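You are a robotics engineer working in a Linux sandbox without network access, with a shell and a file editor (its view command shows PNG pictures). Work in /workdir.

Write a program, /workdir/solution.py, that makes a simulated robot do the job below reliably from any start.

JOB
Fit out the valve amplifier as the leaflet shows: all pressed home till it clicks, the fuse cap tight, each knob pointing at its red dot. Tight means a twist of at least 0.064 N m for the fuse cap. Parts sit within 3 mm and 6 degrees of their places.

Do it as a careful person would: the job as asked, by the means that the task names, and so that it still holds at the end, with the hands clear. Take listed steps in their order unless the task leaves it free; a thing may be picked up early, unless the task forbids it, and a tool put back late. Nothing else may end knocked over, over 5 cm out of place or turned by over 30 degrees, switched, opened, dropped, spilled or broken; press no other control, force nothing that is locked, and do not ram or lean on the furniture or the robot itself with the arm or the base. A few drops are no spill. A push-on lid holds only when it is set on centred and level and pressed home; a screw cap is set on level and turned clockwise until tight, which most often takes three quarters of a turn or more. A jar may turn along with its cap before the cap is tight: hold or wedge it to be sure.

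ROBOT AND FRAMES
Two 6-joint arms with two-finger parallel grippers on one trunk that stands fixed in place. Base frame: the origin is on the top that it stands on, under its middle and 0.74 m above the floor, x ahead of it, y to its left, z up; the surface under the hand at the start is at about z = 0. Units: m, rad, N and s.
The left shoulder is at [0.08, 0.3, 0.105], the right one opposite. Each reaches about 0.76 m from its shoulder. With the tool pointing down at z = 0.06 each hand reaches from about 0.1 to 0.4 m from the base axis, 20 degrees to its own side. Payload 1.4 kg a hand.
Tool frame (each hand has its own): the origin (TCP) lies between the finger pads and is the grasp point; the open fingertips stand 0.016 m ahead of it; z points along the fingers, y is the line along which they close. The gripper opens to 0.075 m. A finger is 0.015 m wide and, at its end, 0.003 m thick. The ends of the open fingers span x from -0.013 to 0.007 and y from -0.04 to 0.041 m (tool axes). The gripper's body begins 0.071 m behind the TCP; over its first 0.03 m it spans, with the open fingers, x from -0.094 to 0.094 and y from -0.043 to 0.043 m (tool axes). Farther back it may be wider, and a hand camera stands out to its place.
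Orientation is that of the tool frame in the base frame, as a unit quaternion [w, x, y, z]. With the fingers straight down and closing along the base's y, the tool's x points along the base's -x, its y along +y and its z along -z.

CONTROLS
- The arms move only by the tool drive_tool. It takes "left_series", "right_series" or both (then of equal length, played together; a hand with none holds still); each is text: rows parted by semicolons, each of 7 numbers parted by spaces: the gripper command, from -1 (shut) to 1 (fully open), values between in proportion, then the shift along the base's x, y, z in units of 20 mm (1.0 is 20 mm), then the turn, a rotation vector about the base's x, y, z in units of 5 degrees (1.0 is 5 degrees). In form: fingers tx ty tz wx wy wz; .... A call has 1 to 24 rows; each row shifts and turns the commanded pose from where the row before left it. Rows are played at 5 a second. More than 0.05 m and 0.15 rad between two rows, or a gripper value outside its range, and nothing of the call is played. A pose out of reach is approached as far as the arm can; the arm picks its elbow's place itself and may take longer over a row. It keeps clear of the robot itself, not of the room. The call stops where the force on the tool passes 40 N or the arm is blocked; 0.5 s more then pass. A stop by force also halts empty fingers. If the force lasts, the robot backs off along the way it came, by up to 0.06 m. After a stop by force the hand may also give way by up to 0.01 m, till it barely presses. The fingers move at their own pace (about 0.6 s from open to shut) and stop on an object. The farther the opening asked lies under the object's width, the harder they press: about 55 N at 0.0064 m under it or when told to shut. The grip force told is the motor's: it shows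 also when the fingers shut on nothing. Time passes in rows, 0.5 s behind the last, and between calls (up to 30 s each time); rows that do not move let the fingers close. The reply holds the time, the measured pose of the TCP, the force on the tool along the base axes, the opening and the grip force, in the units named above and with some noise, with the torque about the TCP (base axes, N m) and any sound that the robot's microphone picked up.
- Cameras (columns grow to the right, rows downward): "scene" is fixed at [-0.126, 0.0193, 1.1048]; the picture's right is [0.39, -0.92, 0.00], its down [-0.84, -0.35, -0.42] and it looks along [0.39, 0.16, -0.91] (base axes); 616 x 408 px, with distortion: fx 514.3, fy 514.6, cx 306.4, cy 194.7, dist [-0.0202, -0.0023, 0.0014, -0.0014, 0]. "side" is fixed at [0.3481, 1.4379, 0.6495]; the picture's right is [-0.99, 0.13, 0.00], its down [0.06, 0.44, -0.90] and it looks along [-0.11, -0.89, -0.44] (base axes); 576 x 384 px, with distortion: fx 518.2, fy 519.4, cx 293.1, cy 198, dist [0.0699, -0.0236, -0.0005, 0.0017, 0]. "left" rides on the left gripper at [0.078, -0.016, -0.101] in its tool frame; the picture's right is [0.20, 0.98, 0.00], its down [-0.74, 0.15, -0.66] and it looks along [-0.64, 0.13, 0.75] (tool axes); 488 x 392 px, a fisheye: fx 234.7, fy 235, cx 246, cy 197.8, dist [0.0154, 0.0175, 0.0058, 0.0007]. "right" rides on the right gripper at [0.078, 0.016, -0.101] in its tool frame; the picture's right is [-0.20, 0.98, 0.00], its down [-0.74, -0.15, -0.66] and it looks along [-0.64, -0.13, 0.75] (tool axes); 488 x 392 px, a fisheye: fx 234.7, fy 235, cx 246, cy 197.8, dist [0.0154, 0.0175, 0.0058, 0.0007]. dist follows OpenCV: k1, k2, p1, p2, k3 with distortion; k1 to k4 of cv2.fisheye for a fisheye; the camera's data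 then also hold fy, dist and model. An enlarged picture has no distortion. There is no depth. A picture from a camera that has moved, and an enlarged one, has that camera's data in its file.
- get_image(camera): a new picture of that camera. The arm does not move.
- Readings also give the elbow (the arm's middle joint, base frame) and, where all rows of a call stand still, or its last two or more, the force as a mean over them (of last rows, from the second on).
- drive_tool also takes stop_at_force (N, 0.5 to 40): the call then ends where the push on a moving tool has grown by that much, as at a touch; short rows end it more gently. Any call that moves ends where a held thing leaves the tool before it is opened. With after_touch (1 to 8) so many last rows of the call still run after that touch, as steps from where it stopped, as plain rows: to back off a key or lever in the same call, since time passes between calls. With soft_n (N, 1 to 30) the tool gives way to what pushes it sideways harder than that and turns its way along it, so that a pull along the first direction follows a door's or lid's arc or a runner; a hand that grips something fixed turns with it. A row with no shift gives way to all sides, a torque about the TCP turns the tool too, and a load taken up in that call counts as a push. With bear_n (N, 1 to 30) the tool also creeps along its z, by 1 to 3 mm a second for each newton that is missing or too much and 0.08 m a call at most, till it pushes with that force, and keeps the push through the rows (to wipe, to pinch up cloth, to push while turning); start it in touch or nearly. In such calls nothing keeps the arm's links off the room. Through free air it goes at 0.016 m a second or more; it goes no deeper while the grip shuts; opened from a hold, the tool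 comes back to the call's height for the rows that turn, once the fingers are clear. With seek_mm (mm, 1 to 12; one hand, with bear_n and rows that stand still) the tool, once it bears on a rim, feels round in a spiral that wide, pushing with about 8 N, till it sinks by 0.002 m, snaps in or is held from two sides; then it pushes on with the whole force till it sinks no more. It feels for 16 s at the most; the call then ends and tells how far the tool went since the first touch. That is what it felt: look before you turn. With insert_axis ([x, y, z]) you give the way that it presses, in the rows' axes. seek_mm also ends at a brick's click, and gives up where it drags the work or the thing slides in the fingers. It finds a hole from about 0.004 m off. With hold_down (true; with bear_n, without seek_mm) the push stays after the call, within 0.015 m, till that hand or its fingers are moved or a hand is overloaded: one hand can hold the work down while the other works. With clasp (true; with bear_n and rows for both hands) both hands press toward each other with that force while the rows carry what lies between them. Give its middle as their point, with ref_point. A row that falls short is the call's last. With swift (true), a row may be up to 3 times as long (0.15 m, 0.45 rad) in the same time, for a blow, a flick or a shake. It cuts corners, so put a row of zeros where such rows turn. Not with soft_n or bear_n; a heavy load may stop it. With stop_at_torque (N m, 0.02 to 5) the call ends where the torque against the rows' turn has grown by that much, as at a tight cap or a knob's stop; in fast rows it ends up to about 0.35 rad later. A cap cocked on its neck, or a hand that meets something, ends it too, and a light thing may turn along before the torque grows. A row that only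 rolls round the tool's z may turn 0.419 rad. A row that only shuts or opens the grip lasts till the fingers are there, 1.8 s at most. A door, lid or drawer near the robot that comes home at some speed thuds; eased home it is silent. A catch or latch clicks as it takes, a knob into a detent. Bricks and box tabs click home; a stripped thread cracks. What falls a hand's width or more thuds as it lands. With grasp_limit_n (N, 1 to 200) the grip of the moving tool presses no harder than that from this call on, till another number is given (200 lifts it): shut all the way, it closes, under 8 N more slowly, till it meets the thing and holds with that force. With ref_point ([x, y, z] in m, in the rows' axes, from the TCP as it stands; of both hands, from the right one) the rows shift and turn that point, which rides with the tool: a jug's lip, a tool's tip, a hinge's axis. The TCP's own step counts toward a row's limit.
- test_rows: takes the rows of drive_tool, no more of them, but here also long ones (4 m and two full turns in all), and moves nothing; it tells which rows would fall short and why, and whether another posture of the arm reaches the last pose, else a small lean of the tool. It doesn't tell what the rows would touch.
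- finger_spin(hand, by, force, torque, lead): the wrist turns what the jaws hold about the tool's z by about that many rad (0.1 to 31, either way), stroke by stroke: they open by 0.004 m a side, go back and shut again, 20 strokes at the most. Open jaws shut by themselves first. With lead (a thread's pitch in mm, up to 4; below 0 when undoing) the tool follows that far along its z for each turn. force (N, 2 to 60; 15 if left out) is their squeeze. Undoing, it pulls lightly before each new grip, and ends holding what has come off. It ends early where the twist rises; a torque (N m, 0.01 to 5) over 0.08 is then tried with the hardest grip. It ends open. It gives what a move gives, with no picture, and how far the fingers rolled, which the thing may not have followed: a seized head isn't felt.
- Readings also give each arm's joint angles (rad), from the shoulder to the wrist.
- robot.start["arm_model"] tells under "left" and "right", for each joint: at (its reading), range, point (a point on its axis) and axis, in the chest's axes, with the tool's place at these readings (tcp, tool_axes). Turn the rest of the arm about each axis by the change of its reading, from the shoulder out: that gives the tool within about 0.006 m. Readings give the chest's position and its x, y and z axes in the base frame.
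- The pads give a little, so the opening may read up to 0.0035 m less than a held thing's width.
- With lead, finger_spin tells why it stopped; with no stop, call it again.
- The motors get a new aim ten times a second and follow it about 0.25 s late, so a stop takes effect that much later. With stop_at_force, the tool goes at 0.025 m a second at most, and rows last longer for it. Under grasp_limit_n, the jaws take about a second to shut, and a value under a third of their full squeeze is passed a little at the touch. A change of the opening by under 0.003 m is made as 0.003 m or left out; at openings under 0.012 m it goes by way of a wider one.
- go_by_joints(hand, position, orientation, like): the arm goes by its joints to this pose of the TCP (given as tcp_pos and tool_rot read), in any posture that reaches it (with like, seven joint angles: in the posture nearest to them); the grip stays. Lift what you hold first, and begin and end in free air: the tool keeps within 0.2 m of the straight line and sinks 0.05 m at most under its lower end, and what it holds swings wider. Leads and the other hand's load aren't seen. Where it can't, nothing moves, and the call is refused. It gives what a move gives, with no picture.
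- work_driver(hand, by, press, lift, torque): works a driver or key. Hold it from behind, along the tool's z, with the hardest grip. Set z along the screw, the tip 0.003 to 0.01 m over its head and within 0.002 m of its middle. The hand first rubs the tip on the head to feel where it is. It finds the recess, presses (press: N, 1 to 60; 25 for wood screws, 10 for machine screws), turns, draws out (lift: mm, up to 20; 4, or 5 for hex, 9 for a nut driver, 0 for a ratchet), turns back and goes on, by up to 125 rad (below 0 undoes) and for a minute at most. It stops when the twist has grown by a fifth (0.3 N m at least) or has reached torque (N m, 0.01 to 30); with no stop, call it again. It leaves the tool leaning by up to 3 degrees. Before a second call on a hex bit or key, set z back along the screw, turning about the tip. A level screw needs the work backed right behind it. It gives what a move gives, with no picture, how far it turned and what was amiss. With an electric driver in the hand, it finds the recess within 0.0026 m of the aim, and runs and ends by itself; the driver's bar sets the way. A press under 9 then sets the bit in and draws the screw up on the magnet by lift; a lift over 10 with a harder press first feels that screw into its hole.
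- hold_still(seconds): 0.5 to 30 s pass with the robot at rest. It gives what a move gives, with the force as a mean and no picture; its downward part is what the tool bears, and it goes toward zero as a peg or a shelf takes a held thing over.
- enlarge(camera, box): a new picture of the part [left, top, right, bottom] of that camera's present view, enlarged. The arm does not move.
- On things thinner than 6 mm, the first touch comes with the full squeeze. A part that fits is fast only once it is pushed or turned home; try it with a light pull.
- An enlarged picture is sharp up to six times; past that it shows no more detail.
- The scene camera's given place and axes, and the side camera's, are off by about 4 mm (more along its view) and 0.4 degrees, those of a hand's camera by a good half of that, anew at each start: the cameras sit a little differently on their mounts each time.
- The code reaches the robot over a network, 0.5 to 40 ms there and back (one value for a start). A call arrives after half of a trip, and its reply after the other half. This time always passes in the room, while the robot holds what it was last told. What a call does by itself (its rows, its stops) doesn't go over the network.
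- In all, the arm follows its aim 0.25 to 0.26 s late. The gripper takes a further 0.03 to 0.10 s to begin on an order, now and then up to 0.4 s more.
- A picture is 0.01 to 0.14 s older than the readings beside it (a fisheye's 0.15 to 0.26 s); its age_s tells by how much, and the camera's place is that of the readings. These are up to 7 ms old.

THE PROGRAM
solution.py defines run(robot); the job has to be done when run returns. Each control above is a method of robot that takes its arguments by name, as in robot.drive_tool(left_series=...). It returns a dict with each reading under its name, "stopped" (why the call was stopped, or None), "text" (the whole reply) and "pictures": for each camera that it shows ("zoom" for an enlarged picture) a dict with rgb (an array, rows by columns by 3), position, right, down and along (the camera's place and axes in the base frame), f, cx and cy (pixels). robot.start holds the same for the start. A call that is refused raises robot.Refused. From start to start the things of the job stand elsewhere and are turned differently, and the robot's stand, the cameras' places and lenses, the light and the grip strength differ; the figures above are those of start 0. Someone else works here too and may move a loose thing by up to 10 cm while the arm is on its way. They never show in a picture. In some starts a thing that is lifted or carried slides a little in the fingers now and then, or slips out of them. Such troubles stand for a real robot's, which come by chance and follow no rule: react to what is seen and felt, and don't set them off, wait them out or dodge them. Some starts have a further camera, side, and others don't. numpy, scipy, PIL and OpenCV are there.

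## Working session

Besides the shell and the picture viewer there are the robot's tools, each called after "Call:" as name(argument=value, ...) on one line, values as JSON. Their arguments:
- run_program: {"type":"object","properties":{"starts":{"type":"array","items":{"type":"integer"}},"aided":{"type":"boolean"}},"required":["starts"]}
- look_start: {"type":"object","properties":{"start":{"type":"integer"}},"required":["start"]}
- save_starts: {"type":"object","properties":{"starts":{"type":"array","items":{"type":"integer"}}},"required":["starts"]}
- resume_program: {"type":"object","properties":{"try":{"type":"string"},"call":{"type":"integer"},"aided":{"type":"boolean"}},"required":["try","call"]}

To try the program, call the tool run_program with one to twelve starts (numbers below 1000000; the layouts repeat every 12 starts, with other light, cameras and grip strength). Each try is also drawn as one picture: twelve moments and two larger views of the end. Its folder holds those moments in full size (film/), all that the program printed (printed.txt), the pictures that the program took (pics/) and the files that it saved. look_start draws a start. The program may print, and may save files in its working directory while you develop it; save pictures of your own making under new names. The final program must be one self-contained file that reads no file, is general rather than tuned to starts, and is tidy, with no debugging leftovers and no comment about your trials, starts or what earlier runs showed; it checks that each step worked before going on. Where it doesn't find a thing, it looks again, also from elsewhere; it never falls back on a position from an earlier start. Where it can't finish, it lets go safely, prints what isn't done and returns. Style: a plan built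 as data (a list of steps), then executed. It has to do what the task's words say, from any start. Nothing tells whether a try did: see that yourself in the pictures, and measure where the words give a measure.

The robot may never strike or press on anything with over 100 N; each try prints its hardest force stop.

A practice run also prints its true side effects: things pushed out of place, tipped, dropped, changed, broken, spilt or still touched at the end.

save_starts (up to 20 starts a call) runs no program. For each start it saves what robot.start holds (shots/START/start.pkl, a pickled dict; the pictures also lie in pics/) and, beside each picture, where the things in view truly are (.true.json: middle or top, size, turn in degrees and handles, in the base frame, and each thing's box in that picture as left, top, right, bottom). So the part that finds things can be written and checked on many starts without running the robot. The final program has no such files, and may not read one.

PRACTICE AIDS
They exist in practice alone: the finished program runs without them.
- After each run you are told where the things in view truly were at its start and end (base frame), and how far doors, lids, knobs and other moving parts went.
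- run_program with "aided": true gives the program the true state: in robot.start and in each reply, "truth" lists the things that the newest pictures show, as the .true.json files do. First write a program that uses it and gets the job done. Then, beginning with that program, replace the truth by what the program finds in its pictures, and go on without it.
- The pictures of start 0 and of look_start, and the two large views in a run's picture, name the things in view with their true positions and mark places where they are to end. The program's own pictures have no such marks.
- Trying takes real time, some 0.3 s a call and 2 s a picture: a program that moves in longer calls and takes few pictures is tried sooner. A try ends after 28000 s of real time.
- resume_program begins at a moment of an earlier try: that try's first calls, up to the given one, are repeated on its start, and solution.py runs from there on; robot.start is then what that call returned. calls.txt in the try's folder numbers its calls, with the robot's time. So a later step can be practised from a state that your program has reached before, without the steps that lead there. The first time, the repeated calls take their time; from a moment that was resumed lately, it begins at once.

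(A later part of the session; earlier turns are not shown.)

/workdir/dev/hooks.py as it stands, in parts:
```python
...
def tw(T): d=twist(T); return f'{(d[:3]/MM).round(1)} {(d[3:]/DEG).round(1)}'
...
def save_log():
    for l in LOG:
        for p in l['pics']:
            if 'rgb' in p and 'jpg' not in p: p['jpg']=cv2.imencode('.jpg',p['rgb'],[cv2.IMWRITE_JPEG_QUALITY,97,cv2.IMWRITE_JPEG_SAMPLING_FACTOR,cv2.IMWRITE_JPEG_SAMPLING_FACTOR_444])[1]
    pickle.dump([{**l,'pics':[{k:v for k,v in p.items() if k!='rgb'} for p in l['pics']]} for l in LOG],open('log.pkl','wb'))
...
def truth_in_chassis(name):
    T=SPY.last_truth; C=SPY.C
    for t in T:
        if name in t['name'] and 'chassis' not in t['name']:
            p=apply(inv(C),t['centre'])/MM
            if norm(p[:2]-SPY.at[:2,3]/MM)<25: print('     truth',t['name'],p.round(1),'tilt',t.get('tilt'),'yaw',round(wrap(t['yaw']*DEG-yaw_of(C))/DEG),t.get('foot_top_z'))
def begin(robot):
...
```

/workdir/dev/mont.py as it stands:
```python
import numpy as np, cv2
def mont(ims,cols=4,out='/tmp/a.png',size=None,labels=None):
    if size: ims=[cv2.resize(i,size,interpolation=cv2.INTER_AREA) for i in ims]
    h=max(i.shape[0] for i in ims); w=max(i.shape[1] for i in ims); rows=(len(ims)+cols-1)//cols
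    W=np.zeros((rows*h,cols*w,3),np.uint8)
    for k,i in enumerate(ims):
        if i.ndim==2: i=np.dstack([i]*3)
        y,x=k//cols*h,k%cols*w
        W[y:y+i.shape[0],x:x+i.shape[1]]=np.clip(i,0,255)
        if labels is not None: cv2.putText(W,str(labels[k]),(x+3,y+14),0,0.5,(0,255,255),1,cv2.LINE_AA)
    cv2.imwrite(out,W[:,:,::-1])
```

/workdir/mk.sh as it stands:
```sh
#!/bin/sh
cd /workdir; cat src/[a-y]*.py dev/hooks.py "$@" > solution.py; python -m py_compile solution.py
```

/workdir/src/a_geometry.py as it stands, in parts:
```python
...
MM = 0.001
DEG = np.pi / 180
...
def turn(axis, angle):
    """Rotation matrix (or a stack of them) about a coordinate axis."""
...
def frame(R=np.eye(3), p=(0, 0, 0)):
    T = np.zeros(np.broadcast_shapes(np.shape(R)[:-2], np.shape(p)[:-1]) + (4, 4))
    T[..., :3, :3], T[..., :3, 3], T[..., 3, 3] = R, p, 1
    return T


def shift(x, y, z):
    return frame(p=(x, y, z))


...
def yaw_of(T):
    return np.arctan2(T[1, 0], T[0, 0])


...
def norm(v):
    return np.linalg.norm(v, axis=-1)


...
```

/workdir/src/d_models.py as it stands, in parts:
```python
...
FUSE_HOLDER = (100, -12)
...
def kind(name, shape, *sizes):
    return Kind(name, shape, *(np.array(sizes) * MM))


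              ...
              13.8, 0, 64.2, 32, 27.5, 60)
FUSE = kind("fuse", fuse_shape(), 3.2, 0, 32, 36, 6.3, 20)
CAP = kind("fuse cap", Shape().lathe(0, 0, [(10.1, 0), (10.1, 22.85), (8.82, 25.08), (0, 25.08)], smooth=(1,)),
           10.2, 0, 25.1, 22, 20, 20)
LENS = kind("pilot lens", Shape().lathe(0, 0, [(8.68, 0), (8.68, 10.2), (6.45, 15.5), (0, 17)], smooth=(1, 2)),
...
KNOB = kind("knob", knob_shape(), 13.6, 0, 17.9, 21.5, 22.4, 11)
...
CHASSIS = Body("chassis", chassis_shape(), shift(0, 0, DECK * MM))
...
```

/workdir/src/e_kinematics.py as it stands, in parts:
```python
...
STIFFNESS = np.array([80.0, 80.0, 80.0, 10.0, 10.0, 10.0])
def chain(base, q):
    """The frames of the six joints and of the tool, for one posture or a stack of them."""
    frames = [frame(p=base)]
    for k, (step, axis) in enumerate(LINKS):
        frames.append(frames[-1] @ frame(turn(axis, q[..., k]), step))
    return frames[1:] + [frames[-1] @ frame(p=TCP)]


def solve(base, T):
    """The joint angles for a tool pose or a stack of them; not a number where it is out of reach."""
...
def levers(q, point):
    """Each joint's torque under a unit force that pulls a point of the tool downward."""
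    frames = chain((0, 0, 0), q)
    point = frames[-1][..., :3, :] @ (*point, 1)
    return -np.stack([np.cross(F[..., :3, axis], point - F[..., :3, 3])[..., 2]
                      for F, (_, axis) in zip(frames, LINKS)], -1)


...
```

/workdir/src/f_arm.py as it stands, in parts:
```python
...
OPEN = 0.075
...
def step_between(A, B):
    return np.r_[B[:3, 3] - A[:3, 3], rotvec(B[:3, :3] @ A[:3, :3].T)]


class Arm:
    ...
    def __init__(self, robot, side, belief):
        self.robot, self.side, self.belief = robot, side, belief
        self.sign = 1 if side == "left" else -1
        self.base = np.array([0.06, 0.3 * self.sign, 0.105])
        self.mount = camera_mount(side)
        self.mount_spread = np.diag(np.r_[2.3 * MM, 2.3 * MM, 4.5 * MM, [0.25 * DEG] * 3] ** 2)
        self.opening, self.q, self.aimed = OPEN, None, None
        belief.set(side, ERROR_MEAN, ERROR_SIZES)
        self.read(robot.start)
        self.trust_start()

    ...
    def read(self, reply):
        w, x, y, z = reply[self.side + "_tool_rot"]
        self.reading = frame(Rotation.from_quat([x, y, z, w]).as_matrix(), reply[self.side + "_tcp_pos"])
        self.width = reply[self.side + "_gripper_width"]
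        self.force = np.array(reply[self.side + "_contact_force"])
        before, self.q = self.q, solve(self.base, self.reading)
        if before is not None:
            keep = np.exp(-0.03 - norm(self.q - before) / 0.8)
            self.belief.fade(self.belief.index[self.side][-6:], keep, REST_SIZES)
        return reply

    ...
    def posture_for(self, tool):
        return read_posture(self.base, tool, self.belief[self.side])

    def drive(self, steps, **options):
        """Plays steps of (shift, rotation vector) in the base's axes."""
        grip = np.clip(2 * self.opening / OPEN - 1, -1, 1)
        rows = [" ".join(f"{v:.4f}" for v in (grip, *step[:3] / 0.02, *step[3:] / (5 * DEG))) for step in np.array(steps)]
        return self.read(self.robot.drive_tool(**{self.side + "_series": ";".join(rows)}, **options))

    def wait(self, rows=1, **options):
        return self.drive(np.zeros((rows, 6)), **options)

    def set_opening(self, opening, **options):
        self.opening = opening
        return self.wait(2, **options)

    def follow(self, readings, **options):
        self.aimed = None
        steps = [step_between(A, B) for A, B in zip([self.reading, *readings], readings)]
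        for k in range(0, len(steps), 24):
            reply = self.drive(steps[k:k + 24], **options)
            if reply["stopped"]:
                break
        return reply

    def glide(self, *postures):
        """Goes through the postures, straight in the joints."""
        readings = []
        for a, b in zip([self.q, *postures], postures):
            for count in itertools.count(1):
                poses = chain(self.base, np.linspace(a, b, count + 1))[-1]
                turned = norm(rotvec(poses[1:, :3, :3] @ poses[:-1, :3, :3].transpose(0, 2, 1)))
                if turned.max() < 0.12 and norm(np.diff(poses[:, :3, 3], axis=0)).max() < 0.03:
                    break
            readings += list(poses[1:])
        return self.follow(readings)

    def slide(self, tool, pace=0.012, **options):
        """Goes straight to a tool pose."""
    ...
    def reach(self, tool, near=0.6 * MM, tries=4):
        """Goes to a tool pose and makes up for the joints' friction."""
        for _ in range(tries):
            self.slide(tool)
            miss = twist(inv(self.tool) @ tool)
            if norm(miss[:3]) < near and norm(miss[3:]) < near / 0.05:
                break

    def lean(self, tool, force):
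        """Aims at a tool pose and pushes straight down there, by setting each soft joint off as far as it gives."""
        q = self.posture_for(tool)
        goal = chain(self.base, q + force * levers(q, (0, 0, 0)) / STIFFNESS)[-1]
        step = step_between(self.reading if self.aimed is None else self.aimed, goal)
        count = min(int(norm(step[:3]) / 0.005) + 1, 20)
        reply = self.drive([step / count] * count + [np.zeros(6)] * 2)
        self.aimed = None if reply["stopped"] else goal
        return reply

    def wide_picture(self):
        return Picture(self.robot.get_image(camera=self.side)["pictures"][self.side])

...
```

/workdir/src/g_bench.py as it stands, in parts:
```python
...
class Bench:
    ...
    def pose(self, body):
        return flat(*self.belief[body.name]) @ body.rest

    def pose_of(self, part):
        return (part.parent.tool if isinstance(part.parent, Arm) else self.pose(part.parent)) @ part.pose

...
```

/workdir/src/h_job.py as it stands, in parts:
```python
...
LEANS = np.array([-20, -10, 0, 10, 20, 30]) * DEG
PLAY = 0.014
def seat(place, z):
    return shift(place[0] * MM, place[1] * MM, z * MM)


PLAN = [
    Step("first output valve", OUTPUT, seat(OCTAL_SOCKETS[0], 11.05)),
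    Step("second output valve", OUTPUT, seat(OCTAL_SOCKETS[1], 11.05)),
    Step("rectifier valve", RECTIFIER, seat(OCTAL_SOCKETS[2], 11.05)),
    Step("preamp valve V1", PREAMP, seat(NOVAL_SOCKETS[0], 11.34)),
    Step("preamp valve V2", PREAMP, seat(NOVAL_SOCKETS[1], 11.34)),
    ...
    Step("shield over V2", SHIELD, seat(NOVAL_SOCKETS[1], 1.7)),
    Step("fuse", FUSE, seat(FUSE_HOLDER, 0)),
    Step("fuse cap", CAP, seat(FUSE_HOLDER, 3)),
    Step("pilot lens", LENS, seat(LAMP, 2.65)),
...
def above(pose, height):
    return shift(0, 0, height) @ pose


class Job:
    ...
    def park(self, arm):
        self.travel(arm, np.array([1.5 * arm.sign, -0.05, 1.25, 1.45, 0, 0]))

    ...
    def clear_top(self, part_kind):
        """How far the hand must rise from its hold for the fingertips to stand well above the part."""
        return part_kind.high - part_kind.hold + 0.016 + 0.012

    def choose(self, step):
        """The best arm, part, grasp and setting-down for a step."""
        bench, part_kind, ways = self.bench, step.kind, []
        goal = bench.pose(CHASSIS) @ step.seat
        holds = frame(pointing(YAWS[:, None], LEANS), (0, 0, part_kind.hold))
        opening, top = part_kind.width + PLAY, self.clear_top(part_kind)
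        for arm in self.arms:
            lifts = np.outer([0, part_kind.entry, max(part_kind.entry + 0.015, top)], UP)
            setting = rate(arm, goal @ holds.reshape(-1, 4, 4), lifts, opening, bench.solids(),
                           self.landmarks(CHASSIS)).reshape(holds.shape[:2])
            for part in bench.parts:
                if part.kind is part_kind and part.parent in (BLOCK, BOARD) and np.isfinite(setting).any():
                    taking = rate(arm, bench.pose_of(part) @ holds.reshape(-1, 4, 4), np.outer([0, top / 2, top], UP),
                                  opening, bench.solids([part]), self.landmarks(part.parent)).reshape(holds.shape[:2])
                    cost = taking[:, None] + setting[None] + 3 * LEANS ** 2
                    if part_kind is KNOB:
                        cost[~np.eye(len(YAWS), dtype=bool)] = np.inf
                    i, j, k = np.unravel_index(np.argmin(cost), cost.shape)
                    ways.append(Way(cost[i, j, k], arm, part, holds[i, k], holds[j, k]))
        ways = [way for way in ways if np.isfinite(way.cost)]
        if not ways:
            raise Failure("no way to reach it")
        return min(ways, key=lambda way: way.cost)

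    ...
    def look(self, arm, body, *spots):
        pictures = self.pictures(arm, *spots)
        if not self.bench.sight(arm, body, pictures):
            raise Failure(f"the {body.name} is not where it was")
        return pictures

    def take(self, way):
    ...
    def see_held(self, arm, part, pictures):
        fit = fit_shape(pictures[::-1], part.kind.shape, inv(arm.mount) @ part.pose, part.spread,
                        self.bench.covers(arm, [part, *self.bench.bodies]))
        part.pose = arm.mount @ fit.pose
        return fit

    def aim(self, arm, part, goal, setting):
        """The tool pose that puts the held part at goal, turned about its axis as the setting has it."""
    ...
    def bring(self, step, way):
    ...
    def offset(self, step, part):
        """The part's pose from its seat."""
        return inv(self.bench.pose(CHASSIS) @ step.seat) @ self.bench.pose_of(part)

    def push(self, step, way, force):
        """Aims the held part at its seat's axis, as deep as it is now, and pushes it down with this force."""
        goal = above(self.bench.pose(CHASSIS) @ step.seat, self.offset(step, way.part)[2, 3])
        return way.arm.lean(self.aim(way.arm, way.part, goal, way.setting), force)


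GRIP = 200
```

```bash
cd /workdir && python - <<'E'
p='src/f_arm.py'; s=open(p).read()
a=s.index('    def drive(self'); b=s.index('    def glide(self')
s=s[:a]+'''    def drive(self, steps, **options):
        """Plays steps of (shift, rotation vector) in the base's axes."""
        grip = np.clip(2 * self.opening / OPEN - 1, -1, 1)
        rows = [" ".join(f"{v:.4f}" for v in (grip, *step[:3] / 0.02, *step[3:] / (5 * DEG))) for step in np.array(steps)]
        for k in range(0, len(rows), 24):
            reply = self.read(self.robot.drive_tool(**{self.side + "_series": ";".join(rows[k:k + 24])}, **options))
            if reply["stopped"]:
                break
        return reply

    def wait(self, rows=1, **options):
        return self.drive(np.zeros((rows, 6)), **options)

    def set_opening(self, opening, **options):
        self.opening = opening
        return self.wait(2, **options)

    def follow(self, readings, **options):
        self.aimed = None
        return self.drive([step_between(A, B) for A, B in zip([self.reading, *readings], readings)], **options)

'''+s[b:]
a=s.index('    def lean(self'); b=s.index('    def wide_picture')
s=s[:a]+'''    def lean(self, tools, force, trim=np.zeros(3), **options):
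        """Goes through tool poses while pushing straight down: each soft joint is set off as far as it will give."""
        q = self.posture_for(np.array(tools))
        goals = chain(self.base, q + force * levers(q, (0, 0, 0)) / STIFFNESS)[-1]
        first = step_between(self.reading if self.aimed is None else self.aimed, goals[0]) + np.r_[trim, 0, 0, 0]
        count = int(max(norm(first[:3]) / 0.005, norm(first[3:]) / 0.08)) + 1
        steps = [first / count] * count + [step_between(A, B) for A, B in zip(goals, goals[1:])]
        reply = self.drive(steps + [np.zeros(6)] * 2, **options)
        self.aimed = None if reply["stopped"] else goals[-1]
        return reply

'''+s[b:]
s=s.replace('''        before, self.q = self.q, solve(self.base, self.reading)
''','''        self.clicked |= "heard: snap" in reply.get("text", "")
        before, self.q = self.q, solve(self.base, self.reading)
''').replace("self.opening, self.q, self.aimed = OPEN, None, None","self.opening, self.q, self.aimed, self.clicked = OPEN, None, None, False")
open(p,'w').write(s)
p='src/h_job.py'; s=open(p).read()
a=s.index('    def push(self'); b=s.index('\n\nGRIP')
s=s[:a]+'''    def push(self, step, way, force, trim=0.0, stir=0.0):
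        """Aims the held part at its seat's axis, as deep as it is now, and pushes it down with this force.

        A share (trim) of what it is off is made up for good; stir is the radius of a spiral that closes on the axis.
        """
        seat_pose, off = self.bench.pose(CHASSIS) @ step.seat, self.offset(step, way.part)[:3, 3]
        tool = self.aim(way.arm, way.part, above(seat_pose, off[2]), way.setting)
        spiral = [shift(*(stir * k / 20 * np.array([np.cos(k), np.sin(k), 0]))) @ tool for k in range(20, 0, -1)]
        way.arm.lean((spiral if stir else []) + [tool], force, -trim * seat_pose[:3, :2] @ off[:2])
        return off[2] - self.offset(step, way.part)[2, 3]

    def sink(self, step, way, force):
        """Lets the held part down until it bears on something with this force."""
        rests = 0
        while rests < 2 and self.offset(step, way.part)[2, 3] > -0.006:
            moved = self.push(step, way, force + 0.5 * rests, trim=0.5 * (rests == 0))
            rests = 0 if moved > 0.7 * MM else rests + 1
'''+s[b:]
open(p,'w').write(s)
p='src/d_models.py'; s=open(p).read()
s=s.replace('3.2, 0, 32, 36, 6.3, 20)','3.2, 0, 32, 36, 6.3, 18.2)').replace('10.2, 0, 25.1, 22, 20, 20)','10.2, 0, 25.1, 22, 20, 5.4)')
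open(p,'w').write(s)
p='src/h_job.py'; s=open(p).read()
s=s.replace('seat(FUSE_HOLDER, 0)','seat(FUSE_HOLDER, 2.2)').replace('seat(FUSE_HOLDER, 3)','seat(FUSE_HOLDER, 15)')
s=s.replace('''                    if part_kind is KNOB:
''','''                    if part_kind is CAP:
                        cost[..., LEANS != 0] = np.inf
                    if part_kind is KNOB:
''')
open(p,'w').write(s)
E
cat > dev/x4.py <<'E'
def run(robot):
    global VERB,GRIP
    VERB=False
    try:
        job=begin(robot)
        for step in (PLAN[10],PLAN[11],PLAN[7],PLAN[8]):
            way=job.choose(step); SPY.at=step.seat
            arm,part=way.arm,way.part; s=arm.side
            print('==',step.label,arm.side,round(way.cost,2),'lean',np.degrees(np.arccos(-way.grasp[2,2])).round(),'call',SPY.n)
            for a in job.arms:
                if a is not arm and abs(a.q[0]-1.5*a.sign)>0.1: job.park(a)
            job.take(way); print('   width',arm.width); job.bring(step,way); print('   in hand',tw(way.grasp@part.pose))
            def rel():
                P=job.offset(step,part); return f"{(P[:3,3]/MM).round(1)} tilt {(P[:2,2]/DEG).round(1)} yaw {yaw_of(P)/DEG:.1f}"
            nm={'fuse':'ceramic','fuse cap':'fuse cap','knob':'knob'}[part.kind.name]
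            def state(tag):
                pics=job.look(arm,CHASSIS,(part.kind,job.bench.pose_of(part))); f=job.see_held(arm,part,pics)
                print('    part vs seat',tag,rel(),round(f.share,2)); truth_in_chassis(nm)
            def push(step,way,f,**k):
                m=Job.push(job,step,way,f,**k); print(f'  f {f} {k}: call {SPY.n} {rel()} F {arm.force}'); return m
            job.push=push; arm.clicked=False
            H=lambda: job.offset(step,part)[2,3]
            job.sink(step,way,2)
            for k,r in enumerate((3,4,4,5,5,6,4,5,6)):
                if H()<part.kind.entry-2*MM or (part.kind is CAP and k>1): break
                if k%2==1: state('rim')
                job.push(step,way,2,trim=0.7,stir=r*MM); job.sink(step,way,2)
            print('   SEARCHES',k)
            state('sunk')
            if part.kind is KNOB:
                f=2
                while f<30 and not arm.clicked: f+=2; job.push(step,way,f)
                for f in (f*0.5,0,0): job.push(step,way,f)
            if part.kind is FUSE:
                for f in (4,6,8,4,0,0): job.push(step,way,f)
            if part.kind is CAP:
                tot=0; base=way.setting
                for stroke in range(7):
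                    for a in range(1,9):
                        way=way._replace(setting=frame(turn(2,-a*10*DEG))@base)
                        job.push(step,way,3); r=arm.wait(1); tot+=10
                        print('      turned',tot,'Tq',r[s+'_ft_torque'],'q6',round(arm.q[5],2))
                        if abs(r[s+'_ft_torque'][2])>0.2: break
                    state('turned')
                    job.push(step,way,0)
                    if abs(r[s+'_ft_torque'][2])>0.2: break
                    arm.set_opening(0.03); way=way._replace(setting=base)
                    arm.reach(job.aim(arm,part,above(job.bench.pose(CHASSIS)@step.seat,H()),base))
                    arm.set_opening(0); arm.wait(2)
            arm.set_opening(part.kind.width+PLAY); arm.wait(1)
            part.parent,part.pose=CHASSIS,step.seat
            arm.slide(above(arm.tool,job.clear_top(part.kind)))
            job.look(arm,CHASSIS,(part.kind,job.bench.pose_of(part))); truth_in_chassis(nm)
    except Failure as e: print('FAIL',e)
    finally: save_log()
    print('\n'*1+'.'*1500)
E
./mk.sh dev/x4.py
```

```text
(no output)
```

Call:
run_program(starts=[2,0,9], aided=true)

```text
start 2: the program ran to its end; ended at 549 s after 535 calls; force stops 0; side effects: none; picture: runs/016_start2/film.png
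truly, at the start (base frame, m): valve amplifier chassis middle [0.302, 0.084, 0.057], turned -99.0 degrees; ceramic fuse middle [0.241, -0.215, 0.024], turned -96.0 degrees; output valve middle [0.185, 0.385, 0.052], turned -90.0 degrees; output valve middle [0.305, 0.385, 0.052], turned -90.0 degrees; rectifier valve middle [0.245, 0.315, 0.056], turned -90.0 degrees; preamp valve middle [0.18, 0.315, 0.042], turned -90.0 degrees; valve shield middle [0.308, -0.164, 0.052], turned -96.0 degrees; preamp valve middle [0.31, 0.315, 0.042], turned -90.0 degrees; valve shield middle [0.297, -0.279, 0.052], turned -96.0 degrees; pointer knob middle [0.185, -0.151, 0.029], turned -96.0 degrees; pointer knob middle [0.179, -0.209, 0.029], turned -96.0 degrees; pointer knob middle [0.173, -0.267, 0.029], turned -96.0 degrees; fuse cap middle [0.235, -0.273, 0.033], turned -96.0 degrees; pilot lens middle [0.247, -0.158, 0.029], turned -96.0 degrees; valve block middle [0.245, 0.35, 0.01], turned -90.0 degrees; red band t-shirt middle [0.377, -0.473, 0.037], its own corners (two of the hem, then the upper outer ends) [[0.436, -0.447, 0.001], [0.386, -0.494, 0.001], [0.272, -0.461, 0.006], [0.351, -0.432, 0.001]], the middle of its top edge [0.365, -0.459, 0.076], 16% lying open
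truly, at the end (base frame, m): valve amplifier chassis middle [0.302, 0.084, 0.057], turned -99.0 degrees; ceramic fuse middle [0.275, -0.013, 0.075], turned -39.0 degrees; output valve middle [0.185, 0.385, 0.052], turned -90.0 degrees; output valve middle [0.305, 0.385, 0.052], turned -90.0 degrees; rectifier valve middle [0.245, 0.315, 0.056], turned -90.0 degrees; preamp valve middle [0.18, 0.315, 0.042], turned -90.0 degrees; valve shield middle [0.308, -0.164, 0.052], turned -96.0 degrees; preamp valve middle [0.31, 0.315, 0.042], turned -90.0 degrees; valve shield middle [0.297, -0.279, 0.052], turned -96.0 degrees; pointer knob middle [0.257, 0.132, 0.068], turned -95.0 degrees; pointer knob middle [0.248, 0.077, 0.068], turned -96.0 degrees; pointer knob middle [0.173, -0.267, 0.029], turned -96.0 degrees; fuse cap middle [0.275, -0.013, 0.085], turned 99.0 degrees; pilot lens middle [0.247, -0.158, 0.029], turned -96.0 degrees; amplifier parts board middle [0.241, -0.215, 0.01], turned -96.0 degrees; amplifier leaflet middle [0.554, -0.063, 0.133], turned -96.0 degrees
 F [-0.3 -1.4  1.1]
      turned 510 Tq [0.04, -0.1, -0.01] q6 -1.15
  f 3 {}: call 509 [1.2 0.8 2.5] tilt [-0.5 -0.3] yaw -9.7 F [1.2 1.  2.9]
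      turned 520 Tq [0.06, -0.08, 0.05] q6 -0.98
  f 3 {}: call 511 [1.  0.1 2.3] tilt [-0.3 -0.2] yaw -19.6 F [ 0.5 -0.4  2.1]
      turned 530 Tq [-0.01, -0.1, 0.0] q6 -0.82
  f 3 {}: call 513 [1.2 0.2 2.3] tilt [-0.4 -0.5] yaw -29.2 F [-0.6 -0.6  2.3]
      turned 540 Tq [0.03, 0.15, -0.01] q6 -0.66
  f 3 {}: call 515 [1.2 0.5 2.5] tilt [-0.3 -0.1] yaw -39.3 F [-0.5  1.   3.4]
      turned 550 Tq [-0.01, -0.04, 0.02] q6 -0.51
  f 3 {}: call 517 [1.  0.1 2.5] tilt [-0.3  0.1] yaw -49.3 F [-0.5  0.3  2.2]
      turned 560 Tq [0.0, 0.03, -0.02] q6 -0.35
    part vs seat turned [ 0.8 -0.2  1.9] tilt [-0.3 -0. ] yaw -49.1 0.55
     truth fuse cap [100.  -11.5  85. ] tilt 0 yaw -162 [0.072, 0.097]
  f 0 {}: call 522 [ 1.1 -0.1  2.4] tilt [-0.2 -0.1] yaw -49.7 F [0.3 0.2 1.1]
     truth fuse cap [100.  -11.5  85. ] tilt 0 yaw -162 [0.072, 0.097]

............................................................................................................................................................................................................................................................................................................................................................................................................................................................................................................................................................................................................................................................................................................................................................................................................................................................................................................................................................................................................................................................................................................................................................................................................................................................................................................................................................................................................................................................................................................................................................

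start 0: the program ran to its end; ended at 43 s after 51 calls; force stops 0; side effects: none; picture: runs/016_start0/film.png
truly, at the start (base frame, m): valve amplifier chassis middle [0.293, 0.282, 0.057], turned -83.0 degrees; ceramic fuse middle [0.286, -0.048, 0.024], turned -59.0 degrees; output valve middle [0.137, 0.647, 0.015], turned -55.0 degrees; output valve middle [0.305, 0.585, 0.052], turned -90.0 degrees; rectifier valve middle [0.245, 0.515, 0.056], turned -90.0 degrees; preamp valve middle [0.18, 0.515, 0.042], turned -90.0 degrees; valve shield middle [0.309, 0.034, 0.052], turned -59.0 degrees; preamp valve middle [0.31, 0.515, 0.042], turned -90.0 degrees; valve shield middle [0.369, -0.065, 0.052], turned -59.0 degrees; pointer knob middle [0.203, -0.03, 0.029], turned -59.0 degrees; pointer knob middle [0.233, -0.08, 0.029], turned -59.0 degrees; pointer knob middle [0.263, -0.13, 0.029], turned -59.0 degrees; fuse cap middle [0.316, -0.097, 0.033], turned -59.0 degrees; pilot lens middle [0.256, 0.002, 0.029], turned -59.0 degrees; red band t-shirt middle [0.377, -0.272, 0.037], its own corners (two of the hem, then the upper outer ends) [[0.436, -0.247, 0.001], [0.386, -0.294, 0.001], [0.271, -0.261, 0.006], [0.351, -0.232, 0.001]], the middle of its top edge [0.363, -0.255, 0.073], 17% lying open; amplifier leaflet middle [0.556, 0.133, 0.133], turned -84.0 degrees
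truly, at the end (base frame, m): valve amplifier chassis middle [0.293, 0.282, 0.057], turned -83.0 degrees; ceramic fuse middle [0.286, -0.048, 0.024], turned -59.0 degrees; output valve middle [0.137, 0.647, 0.015], turned -55.0 degrees; output valve middle [0.305, 0.585, 0.052], turned -90.0 degrees; rectifier valve middle [0.245, 0.515, 0.056], turned -90.0 degrees; preamp valve middle [0.18, 0.515, 0.042], turned -90.0 degrees; valve shield middle [0.309, 0.034, 0.052], turned -59.0 degrees; preamp valve middle [0.31, 0.515, 0.042], turned -90.0 degrees; valve shield middle [0.369, -0.065, 0.052], turned -59.0 degrees; pointer knob middle [0.203, -0.03, 0.029], turned -59.0 degrees; pointer knob middle [0.263, -0.078, 0.029], turned -36.0 degrees; pointer knob middle [0.263, -0.13, 0.029], turned -59.0 degrees; fuse cap middle [0.316, -0.097, 0.033], turned -59.0 degrees; pilot lens middle [0.256, 0.002, 0.029], turned -59.0 degrees; amplifier parts board middle [0.286, -0.048, 0.01], turned -59.0 degrees; red band t-shirt middle [0.377, -0.272, 0.037], its own corners (two of the hem, then the upper outer ends) [[0.436, -0.247, 0.001], [0.386, -0.294, 0.001], [0.271, -0.261, 0.006], [0.351, -0.232, 0.001]], the middle of its top edge [0.363, -0.255, 0.073], 17% lying open
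left mount [-2.5  0.7 -0.2]
right mount [-2.7  0.8  0.3]
== volume knob left 3.7 lean 0.0 call 21
FAIL the fingers missed it

............................................................................................................................................................................................................................................................................................................................................................................................................................................................................................................................................................................................................................................................................................................................................................................................................................................................................................................................................................................................................................................................................................................................................................................................................................................................................................................................................................................................................................................................................................................................................................

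start 9: the program ran to its end; ended at 403 s after 496 calls; force stops 0; side effects: none; picture: runs/016_start9/film.png
truly, at the start (base frame, m): valve amplifier chassis middle [0.291, -0.221, 0.057], turned -74.0 degrees; ceramic fuse middle [0.267, -0.551, 0.024], turned -110.0 degrees; output valve middle [0.125, 0.148, 0.015], turned -43.0 degrees; output valve middle [0.305, 0.085, 0.052], turned -90.0 degrees; rectifier valve middle [0.245, 0.015, 0.056], turned -90.0 degrees; preamp valve middle [0.18, 0.015, 0.042], turned -90.0 degrees; valve shield middle [0.346, -0.518, 0.052], turned -110.0 degrees; preamp valve middle [0.31, 0.015, 0.042], turned -90.0 degrees; valve shield middle [0.306, -0.627, 0.052], turned -110.0 degrees; pointer knob middle [0.229, -0.476, 0.029], turned -110.0 degrees; pointer knob middle [0.209, -0.53, 0.029], turned -110.0 degrees; pointer knob middle [0.189, -0.585, 0.029], turned -110.0 degrees; fuse cap middle [0.248, -0.606, 0.033], turned -110.0 degrees; pilot lens middle [0.287, -0.497, 0.029], turned -110.0 degrees; blue shorts middle [0.414, 0.347, 0.031], its own corners (two of the hem, then the upper outer ends) [[0.381, 0.294, 0.001], [0.481, 0.255, 0.001], [0.483, 0.431, 0.001], [0.352, 0.374, 0.002]], the middle of its top edge [0.329, 0.432, 0.001], 20% lying open; amplifier leaflet middle [0.566, -0.413, 0.133], turned -95.0 degrees
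truly, at the end (base frame, m): valve amplifier chassis middle [0.291, -0.221, 0.057], turned -74.0 degrees; ceramic fuse middle [0.308, -0.32, 0.075], turned -104.0 degrees; output valve middle [0.125, 0.148, 0.015], turned -43.0 degrees; output valve middle [0.305, 0.085, 0.052], turned -90.0 degrees; rectifier valve middle [0.245, 0.015, 0.056], turned -90.0 degrees; preamp valve middle [0.18, 0.015, 0.042], turned -90.0 degrees; valve shield middle [0.346, -0.518, 0.052], turned -110.0 degrees; preamp valve middle [0.31, 0.015, 0.042], turned -90.0 degrees; valve shield middle [0.306, -0.627, 0.052], turned -110.0 degrees; pointer knob middle [0.245, -0.25, 0.068], turned -74.0 degrees; pointer knob middle [0.23, -0.197, 0.068], turned -74.0 degrees; pointer knob middle [0.189, -0.584, 0.029], turned -110.0 degrees; fuse cap middle [0.307, -0.32, 0.087], turned -159.0 degrees; pilot lens middle [0.287, -0.497, 0.029], turned -110.0 degrees; amplifier parts board middle [0.267, -0.551, 0.01], turned -110.0 degrees; amplifier leaflet middle [0.566, -0.413, 0.133], turned -95.0 degrees
   2.5] tilt [ 0.6 -0.2] yaw -13.6 F [0.7 1.2 2.3]
      turned 540 Tq [-0.2, -0.23, -0.03] q6 2.05
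   !476 drive_tool ['right hand out of reach, approached as far as the arm can: row 1 (row 1: joint 6 at its end (1 is at the shoulder); short by 0.001 m and 0.052 rad)']
  f 3 {}: call 476 [ 0.8 -0.7  2.4] tilt [ 0.8 -0.3] yaw -13.8 F [-0.9  3.1  0.4]
      turned 550 Tq [-0.22, -0.22, -0.04] q6 2.05
   !478 drive_tool ['right hand out of reach, approached as far as the arm can: row 1 (row 1: joint 6 at its end (1 is at the shoulder); short by 0.001 m and 0.052 rad)']
  f 3 {}: call 478 [ 0.7 -0.9  2.3] tilt [ 1.3 -0.5] yaw -13.9 F [-0.3  4.1  0.4]
      turned 560 Tq [-0.23, -0.19, -0.02] q6 2.05
    part vs seat turned [0.1 0.  2.4] tilt [ 0.5 -0.7] yaw -14.0 0.52
     truth fuse cap [ 99.6 -11.9  87. ] tilt 0 yaw -85 [0.074, 0.099]
  f 0 {}: call 483 [-0.   0.5  2.5] tilt [ 1.1 -1.5] yaw -14.2 F [ 1.1  3.5 -0.5]
     truth fuse cap [ 99.6 -11.9  87. ] tilt 0 yaw -85 [0.074, 0.099]

............................................................................................................................................................................................................................................................................................................................................................................................................................................................................................................................................................................................................................................................................................................................................................................................................................................................................................................................................................................................................................................................................................................................................................................................................................................................................................................................................................................................................................................................................................................................................................
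```

```bash
cd /workdir && sed -n '/== volume/,/turned 10 /p' runs/016_start2/printed.txt | cut -c1-125 | head -120; grep -h "turned [0-9]\|truth fuse cap\|seat turned" runs/016_start2/printed.txt | cut -c1-100 | awk '/turned [0-9]/{printf "%s:%s ",$2,$6; next}{print}' ; grep -n "SEARCH\|snap\|==" runs/016_start9/printed.txt; ls runs/016_start0/pics
```

```text
== volume knob left 3.91 lean 10.0 call 21
   width 0.022
   in hand [ 0.3  0.2 -0.5] [-0.1  0.6  0.1]
  f 2.0 {'trim': 0.5}: call 72 [-0.6 -1.7 11.6] tilt [0.1 0.4] yaw -0.4 F [ 1.2 -1.1  0.1]
  f 2.0 {'trim': 0.5}: call 73 [-0.4 -1.8 10.9] tilt [0.3 0.5] yaw -0.3 F [-0.1  0.   2.3]
  f 2.0 {'trim': 0.5}: call 74 [-0.7 -1.5 10.9] tilt [0.3 0.5] yaw -0.3 F [-1.1  0.   1. ]
  f 2.5 {'trim': 0.0}: call 75 [-0.6 -1.7 10.9] tilt [0.3 0.5] yaw -0.3 F [-0.1 -0.4  3. ]
  f 2 {'trim': 0.7, 'stir': 0.003}: call 76 [-0.2 -1.5 10.9] tilt [0.3 0.7] yaw -0.4 F [0.  0.7 1.9]
  f 2.0 {'trim': 0.5}: call 77 [-0.2 -1.4 10.9] tilt [0.3 0.7] yaw -0.4 F [-0.6 -0.2  2.8]
  f 2.5 {'trim': 0.0}: call 78 [-0.2 -1.4 10.9] tilt [0.3 0.7] yaw -0.4 F [-0.6 -0.2  2.5]
    part vs seat rim [-0.5 -1.4 11.5] tilt [0.3 0.7] yaw -0.2 0.63
     truth pointer knob [-40.1 -53.9  80. ] tilt 0 yaw 1 [0.071, 0.089]
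  f 2 {'trim': 0.7, 'stir': 0.004}: call 82 [-0.2  0.7  7.7] tilt [0.5 0.9] yaw -0.2 F [-0.7  0.4 -1.1]
  f 2.0 {'trim': 0.5}: call 83 [-0.1  0.6  5.5] tilt [0.5 0.8] yaw -0.2 F [ 0.2 -0.6  0.5]
  f 2.0 {'trim': 0.5}: call 84 [-0.2 -0.2  2.9] tilt [0.5 0.9] yaw -0.2 F [-0.5 -0.3  0. ]
  f 2.0 {'trim': 0.5}: call 85 [0.6 0.2 1.6] tilt [0.4 0.6] yaw -0.2 F [ 0.4 -0.6 -0.3]
  f 2.0 {'trim': 0.5}: call 86 [0.2 0.7 0.7] tilt [0.4 0.6] yaw -0.2 F [-0.2 -0.4  1.8]
  f 2.0 {'trim': 0.5}: call 87 [0.2 0.7 0.7] tilt [0.4 0.6] yaw -0.2 F [-0.6  0.7  2.9]
  f 2.5 {'trim': 0.0}: call 88 [0.4 0.6 0.6] tilt [0.4 0.6] yaw -0.2 F [0.5 0.4 4.2]
   SEARCHES 2
    part vs seat sunk [0.3 0.4 1. ] tilt [0.2 0.6] yaw 0.4 0.65
     truth pointer knob [-39.4 -51.8  69. ] tilt 0 yaw 2 [0.06, 0.078]
  f 4 {}: call 92 [0.4 0.3 0.8] tilt [0.2 0.6] yaw 0.1 F [0.7 0.  4.7]
  f 6 {}: call 93 [0.3 0.2 0.7] tilt [0.2 0.4] yaw -0.2 F [0.1 1.  6.5]
  f 8 {}: call 94 [0.4 0.1 0.6] tilt [0.3 0.4] yaw -0.2 F [-0.1 -0.3  6.7]
  f 10 {}: call 95 [0.  0.2 0.5] tilt [0.3 0.5] yaw -0.2 F [-0.3  0.  10.3]
  f 12 {}: call 96 [-0.3  0.1  0.5] tilt [0.3 0.5] yaw -0.1 F [-0.5  0.4 12.2]
  f 14 {}: call 97 [-0.4  0.1  0.2] tilt [0.3 0.5] yaw -0.1 F [ 0.6  0.7 13.9]
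  f 16 {}: call 98 [-0.  -0.2  0. ] tilt [0.4 0.8] yaw -0.2 F [ 1.1 -0.8 15.6]
   !99 drive_tool ['heard: snap']
  f 18 {}: call 99 [-0.5 -0.4 -0.8] tilt [0.3 0.8] yaw -0.4 F [-1.3  1.2 18. ]
  f 9.0 {}: call 100 [-0.1 -0.3 -0.4] tilt [0.3 0.5] yaw -0.7 F [0.3 0.1 8.7]
  f 0 {}: call 101 [-0.4  0.5 -0.3] tilt [0.6 0.3] yaw -0.7 F [-0.5  0.7  1.3]
  f 0 {}: call 102 [-0.5  0.5 -0.3] tilt [0.6 0.3] yaw -0.9 F [ 0.6 -0.3  1.4]
     truth pointer knob [-39.4 -51.8  68. ] tilt 0 yaw 4 [0.059, 0.077]
== bass knob right 3.96 lean 10.0 call 108
   width 0.022
   in hand [-0.3 -0.2  0.1] [ 0.3 -0.3  1.7]
  f 2.0 {'trim': 0.5}: call 162 [ 2.3 -0.3 11.9] tilt [-0.4  0.2] yaw -0.1 F [0.9 0.1 0.5]
  f 2.0 {'trim': 0.5}: call 163 [ 2.3 -0.3 11.7] tilt [-0.3  0.2] yaw -0.1 F [-0.4  1.   2.4]
  f 2.5 {'trim': 0.0}: call 164 [ 2.4 -0.7 11.5] tilt [-0.5  0.2] yaw 0.1 F [-0.8 -0.5  2.4]
  f 2 {'trim': 0.7, 'stir': 0.003}: call 165 [-0.2 -0.5  8.1] tilt [-0.7  0.4] yaw 0.1 F [ 0.4 -0.7  0.1]
  f 2.0 {'trim': 0.5}: call 166 [ 0.4 -0.5  3.2] tilt [-0.8  0.5] yaw 0.1 F [1.  1.1 0.7]
  f 2.0 {'trim': 0.5}: call 167 [-0.3 -0.2  1.3] tilt [-0.6  0.3] yaw 0.1 F [1.4 1.5 2.8]
  f 2.0 {'trim': 0.5}: call 168 [-0.3  0.   1.2] tilt [-0.6  0.3] yaw 0.1 F [0.1 1.6 3.5]
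  f 2.5 {'trim': 0.0}: call 169 [0.1 0.3 0.9] tilt [-0.4  0.3] yaw -0.0 F [-1.3 -0.2  0.3]
   SEARCHES 1
    part vs seat sunk [-0.2  0.1  1.1] tilt [-0.   0.3] yaw 0.6 0.64
     truth pointer knob [ 15.2 -51.3  69. ] tilt 0 yaw 1 [0.06, 0.078]
  f 4 {}: call 173 [-0.   0.4  0.7] tilt [-0.3  0.3] yaw 0.0 F [-0.4 -1.6  3.1]
  f 6 {}: call 174 [0.1 0.2 0.3] tilt [-0.4  0.3] yaw 0.1 F [0.4 0.  5.2]
  f 8 {}: call 175 [ 0.3  0.1 -0.1] tilt [-0.6  0.3] yaw 0.1 F [-0.2  0.   5.6]
  f 10 {}: call 176 [ 0.6  0.2 -0.6] tilt [-0.5  0.3] yaw 0.1 F [-0.3  0.   8. ]
  f 12 {}: call 177 [ 0.6 -0.  -1. ] tilt [-0.6  0.2] yaw 0.2 F [-1.7  0.1 10.4]
  f 14 {}: call 178 [ 0.7  0.1 -1.3] tilt [-0.7 -0. ] yaw 0.2 F [-1.4 -1.4 11. ]
  f 16 {}: call 179 [ 0.7  0.4 -1.5] tilt [-0.8  0. ] yaw 0.1 F [-0.7  0.8 15.4]
  f 18 {}: call 180 [ 0.8  0.8 -2.2] tilt [-0.9 -0. ] yaw 0.1 F [-0.6  1.2 16.8]
  f 20 {}: call 181 [ 0.9  0.7 -2.7] tilt [-0.8 -0.2] yaw 0.1 F [ 0.6  0.3 19. ]
  f 22 {}: call 182 [ 1.1  0.5 -2.9] tilt [-1.  -0.2] yaw 0.2 F [-1.6  0.6 20.5]
   !183 drive_tool ['heard: snap']
  f 24 {}: call 183 [ 1.5  0.1 -4.5] tilt [-1.2 -0.3] yaw -0.1 F [-0.6  1.5 21.6]
  f 12.0 {}: call 184 [ 0.6  0.3 -2.4] tilt [-0.5 -0.1] yaw -0.6 F [-0.5  0.9 12.4]
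  f 0 {}: call 185 [ 0.1  0.4 -0.2] tilt [-0.3  0.2] yaw -0.9 F [-0.8 -0.1  0.1]
  f 0 {}: call 186 [ 0.1  0.5 -0.1] tilt [-0.4  0.3] yaw -0.9 F [-0.6 -0.2 -2.8]
     truth pointer knob [ 15.4 -52.2  68. ] tilt 0 yaw 3 [0.059, 0.077]
== fuse right 4.18 lean 0.0 call 192
   width 0.0048
   in hand [ 0.5  0.2 -0. ] [ 0.5  0.5 -0.1]
  f 2.0 {'trim': 0.5}: call 246 [ 1.5 -2.2 18.2] tilt [-0.6  0.2] yaw 59.8 F [-0.2 -0.4  0.6]
  f 2.0 {'trim': 0.5}: call 247 [ 1.4 -1.9 18.1] tilt [-0.5  0.1] yaw 59.8 F [0.4 0.2 2. ]
  f 2.5 {'trim': 0.0}: call 248 [ 1.2 -2.  18.1] tilt [-0.5  0.1] yaw 59.8 F [ 0.  -0.5  1.9]
  f 2 {'trim': 0.7, 'stir': 0.003}: call 249 [ 0.9 -1.  17.9] tilt [-0.7  0.4] yaw 59.8 F [-0.8 -0.4  1.2]
  f 2.0 {'trim': 0.5}: call 250 [ 0.9 -1.  17.8] tilt [-0.7  0.4] yaw 59.8 F [ 0.  -0.1  1.8]
  f 2.5 {'trim': 0.0}: call 251 [ 0.9 -1.  17.6] tilt [-0.7  0.4] yaw 59.8 F [-0.2 -0.8  2.8]
    part vs seat rim [ 1.2 -0.5 18.1] tilt [-0.9  0.7] yaw 59.7 0.67
     truth ceramic fuse [101.  -11.3  93. ] tilt 1 yaw 60 [0.077, 0.109]
  f 2 {'trim': 0.7, 'stir': 0.004}: call 255 [-0.3 -0.7 13.5] tilt [-1.2  0.7] yaw 59.7 F [-0.3  0.1  0.7]
  f 2.0 {'trim': 0.5}: call 256 [-0.2  0.2 10.2] tilt [-1.2  0.7] yaw 59.7 F [-0.2  0.5  0.6]
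  f 2.0 {'trim': 0.5}: call 257 [ 0.2 -0.2  7. ] tilt [-1.2  0.7] yaw 59.7 F [-0.6 -0.3 -0.6]
  f 2.0 {'trim': 0.5}: call 258 [-0.  -0.1  3.9] tilt [-1.1  0.6] yaw 59.7 F [-0.1  0.2 -0.3]
  f 2.0 {'trim': 0.5}: call 259 [ 0.1 -0.2  1.6] tilt [-1.1  0.6] yaw 59.7 F [ 0.3 -0.5  0.5]
  f 2.0 {'trim': 0.5}: call 260 [ 0.1 -0.2  0.4] tilt [-1.1  0.6] yaw 59.7 F [-0.6  1.   2.3]
  f 2.0 {'trim': 0.5}: call 261 [ 0.  -0.2  0.3] tilt [-1.1  0.6] yaw 59.7 F [-0.4  0.8  2. ]
  f 2.5 {'trim': 0.0}: call 262 [ 0.1 -0.1  0.1] tilt [-0.7  0.5] yaw 59.6 F [-0.6  0.8  3.3]
   SEARCHES 2
    part vs seat sunk [-2.2  1.9 -0.1] tilt [-3.   1.5] yaw 59.7 0.2
     truth ceramic fuse [100.  -11.5  75. ] tilt 1 yaw 60 [0.059, 0.091]
  f 4 {}: call 266 [-2.4  1.3 -0.1] tilt [-0.5  0.3] yaw 59.9 F [0.2 0.5 4. ]
  f 6 {}: call 267 [-2.   1.3 -0.6] tilt [-0.2  0.3] yaw 59.9 F [ 0.8 -0.6  4.6]
  f 8 {}: call 268 [-2.1  1.3 -1. ] tilt [-0.3  0.3] yaw 59.8 F [-0.6 -0.4  6.6]
  f 4 {}: call 269 [-2.3  1.8 -0.4] tilt [-0.2 -0. ] yaw 59.7 F [-0.7  0.5  5.3]
  f 0 {}: call 270 [-2.9  1.9  0.4] tilt [-0.1 -0.1] yaw 59.9 F [-0.5 -0.9 -0.8]
  f 0 {}: call 271 [-2.7  2.3  0.7] tilt [-0.1 -0.1] yaw 59.9 F [-0.6 -0.3 -0.3]
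     truth ceramic fuse [100.  -11.5  75. ] tilt 0 yaw 60 [0.059, 0.091]
== fuse cap right 3.3 lean 0.0 call 277
   width 0.0198
   in hand [-0.   0.1 -0.2] [ 0.6 -0.4 -0.2]
  f 2.0 {'trim': 0.5}: call 328 [ 0.6 -0.7  6.7] tilt [-0.5  0.2] yaw 29.8 F [-0.4  0.3  0.6]
  f 2.0 {'trim': 0.5}: call 329 [1.8 0.1 5.3] tilt [-0.5  0.3] yaw 29.5 F [1.  0.6 2. ]
  f 2.0 {'trim': 0.5}: call 330 [ 1.5 -0.   5.2] tilt [-0.4  0.3] yaw 29.5 F [0.  0.5 1.7]
  f 2.5 {'trim': 0.0}: call 331 [ 1.3 -0.4  5. ] tilt [-0.5  0.2] yaw 29.6 F [-0.4 -1.   2.1]
  f 2 {'trim': 0.7, 'stir': 0.003}: call 332 [0.  0.3 5. ] tilt [-0.4  0.2] yaw 29.7 F [0.5 0.8 0.9]
  f 2.0 {'trim': 0.5}: call 333 [0.  0.3 5. ] tilt [-0.4  0.2] yaw 29.7 F [ 0.2 -0.5  1. ]
  f 2.5 {'trim': 0.0}: call 334 [-0.4 -0.6  4.8] tilt [-0.2  0.1] yaw 29.6 F [ 0.  -1.3  0.9]
    part vs seat rim [0.2 0.9 5.1] tilt [-0.3 -0.2] yaw 29.3 0.51
     truth fuse cap [ 99.9 -10.5  89. ] tilt 1 yaw 30 [0.077, 0.102]
  f 2 {'trim': 0.7, 'stir': 0.004}: call 338 [ 0.  -0.1  3.2] tilt [-0.7  0. ] yaw 29.6 F [-0.1 -1.8  0. ]
  f 2.0 {'trim': 0.5}: call 339 [0.1 0.3 3.2] tilt [-0.6  0. ] yaw 29.6 F [ 0.  -0.3  1.5]
  f 2.5 {'trim': 0.0}: call 340 [-0.1 -0.2  3. ] tilt [-0.4  0. ] yaw 29.6 F [ 0.1 -0.5  2.9]
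   SEARCHES 2
    part vs seat sunk [-0.   0.1  2.9] tilt [-0.4 -0.7] yaw 29.6 0.52
     truth fuse cap [100.  -11.5  87. ] tilt 0 yaw 30 [0.075, 0.1]
  f 3 {}: call 344 [0.5 0.9 2.6] tilt [-0.4 -0.6] yaw 20.1 F [ 0.1 -1.1  0.9]
      turned 10 Tq [0.03, -0.06, 0.05] q6 -1.49
     truth fuse cap [ 99.9 -10.5  89. ] tilt 1 yaw 30 [0.077, 0.102]
     truth fuse cap [100.  -11.5  87. ] tilt 0 yaw 30 [0.075, 0.1]
10:0.05] 20:-0.02] 30:0.02] 40:0.03] 50:0.0] 60:0.02] 70:0.02] 80:0.01]     part vs seat turned [0.2 0.  2.9] tilt [-0.6 -0.1] yaw -49.4 0.55
     truth fuse cap [100.  -11.5  87. ] tilt 0 yaw -48 [0.074, 0.099]
90:0.0] 100:0.04] 110:0.03] 120:-0.01] 130:0.03] 140:0.0] 150:0.01] 160:-0.03]     part vs seat turned [ 0.3 -0.1  2.7] tilt [-0.4  0.2] yaw -49.6 0.55
     truth fuse cap [100.  -11.5  87. ] tilt 0 yaw -125 [0.074, 0.099]
170:0.01] 180:0.02] 190:-0.01] 200:0.03] 210:0.03] 220:0.01] 230:0.0] 240:-0.01]     part vs seat turned [ 0.4 -0.2  2.6] tilt [-0.5  0.2] yaw -49.3 0.58
     truth fuse cap [100.  -11.5  86. ] tilt 0 yaw 154 [0.074, 0.099]
250:0.01] 260:0.03] 270:0.02] 280:0.05] 290:0.03] 300:0.01] 310:0.0] 320:0.03]     part vs seat turned [ 0.9 -0.3  3. ] tilt [-0.3 -0.3] yaw -49.8 0.51
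     truth fuse cap [100.  -11.5  86. ] tilt 0 yaw 72 [0.073, 0.098]
330:-0.03] 340:0.05] 350:0.03] 360:0.03] 370:0.04] 380:0.02] 390:0.04] 400:0.02]     part vs seat turned [ 0.9 -0.2  2.7] tilt [-0.1 -0.1] yaw -49.0 0.54
     truth fuse cap [100.  -11.5  86. ] tilt 0 yaw -8 [0.073, 0.098]
410:0.0] 420:0.03] 430:-0.04] 440:0.0] 450:0.06] 460:0.03] 470:0.01] 480:0.0]     part vs seat turned [ 1.  -0.3  2.5] tilt [-0.3 -0.1] yaw -49.6 0.54
     truth fuse cap [100.  -11.5  85. ] tilt 0 yaw -82 [0.073, 0.098]
490:0.04] 500:0.0] 510:-0.01] 520:0.05] 530:0.0] 540:-0.01] 550:0.02] 560:-0.02]     part vs seat turned [ 0.8 -0.2  1.9] tilt [-0.3 -0. ] yaw -49.1 0.55
     truth fuse cap [100.  -11.5  85. ] tilt 0 yaw -162 [0.072, 0.097]
     truth fuse cap [100.  -11.5  85. ] tilt 0 yaw -162 [0.072, 0.097]
3:== volume knob right 3.36 lean 0.0 call 21
17:   SEARCHES 0
26:   !88 drive_tool ['heard: snap']
32:== bass knob right 3.34 lean 0.0 call 97
47:   SEARCHES 0
56:   !166 drive_tool ['heard: snap']
62:== fuse right 4.59 lean 0.0 call 175
77:   SEARCHES 1
87:== fuse cap right 4.34 lean 0.0 call 249
96:   SEARCHES 1
000_left.json
000_left.png
000_right.json
000_right.png
000_scene.json
000_scene.png
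000_side.json
000_side.png
007_scene.json
007_scene.png
010_left.json
010_left.png
011_zoom.json
011_zoom.png
014_left.json
014_left.png
015_zoom.json
015_zoom.png
019_right.json
019_right.png
020_zoom.json
020_zoom.png
023_right.json
023_right.png
024_zoom.json
024_zoom.png
029_left.json
029_left.png
030_zoom.json
030_zoom.png
037_left.json
037_left.png
038_zoom.json
038_zoom.png
043_left.json
043_left.png
044_zoom.json
044_zoom.png
050_left.json
050_left.png
051_zoom.json
051_zoom.png
```

```bash
cd /workdir && python - <<'E'
import sys; sys.path.insert(0,'dev')
from mont import mont
import cv2
fs=['029_left','037_left','043_left','050_left','030_zoom','038_zoom','044_zoom','051_zoom']
mont([cv2.imread(f'runs/016_start0/pics/{f}.png')[:,:,::-1] for f in fs],4,size=(440,354),labels=fs)
E
cat runs/016_start0/calls.txt | sed -n 20,52p | cut -c1-110; grep -n "width\|in hand\|truth pointer" runs/016_start9/printed.txt
```

```text
20 17.6 s get_image
21 17.6 s enlarge
22 23.4 s drive_tool
23 26.9 s drive_tool
24 27.6 s drive_tool
25 27.6 s get_image
26 27.6 s enlarge
27 28.8 s drive_tool
28 29.5 s drive_tool
29 30.3 s drive_tool
30 31.0 s drive_tool
31 31.7 s drive_tool
32 31.7 s get_image
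33 31.7 s enlarge
34 32.7 s drive_tool
35 33.4 s drive_tool
36 34.1 s drive_tool
37 34.1 s get_image
38 34.2 s enlarge
39 35.2 s drive_tool
40 35.9 s drive_tool
41 36.6 s drive_tool
42 37.4 s drive_tool
43 38.1 s drive_tool
44 38.2 s get_image
45 38.2 s enlarge
46 39.1 s drive_tool
47 39.8 s drive_tool
48 40.5 s drive_tool
49 41.3 s drive_tool
50 42.4 s drive_tool
51 43.3 s drive_tool
4:   width 0.0231
5:   in hand [0.2 0.  0.3] [-0.5 -0.2 -0.2]
19:     truth pointer knob [-39.9 -52.   69. ] tilt 0 yaw 0 [0.06, 0.078]
31:     truth pointer knob [-39.9 -52.   68. ] tilt 0 yaw 0 [0.059, 0.077]
33:   width 0.0231
34:   in hand [ 0.2  0.6 -0.1] [-0.2 -0.2  0.3]
49:     truth pointer knob [ 15.2 -52.2  69. ] tilt 0 yaw 0 [0.06, 0.078]
61:     truth pointer knob [ 15.2 -52.2  68. ] tilt 0 yaw 0 [0.059, 0.077]
63:   width 0.0049
64:   in hand [ 1.3 -0.7 -0.8] [-0.3 -0.2  0.3]
88:   width 0.0199
89:   in hand [-0.1 -0.2 -0.3] [0.6 0.6 0. ]
```

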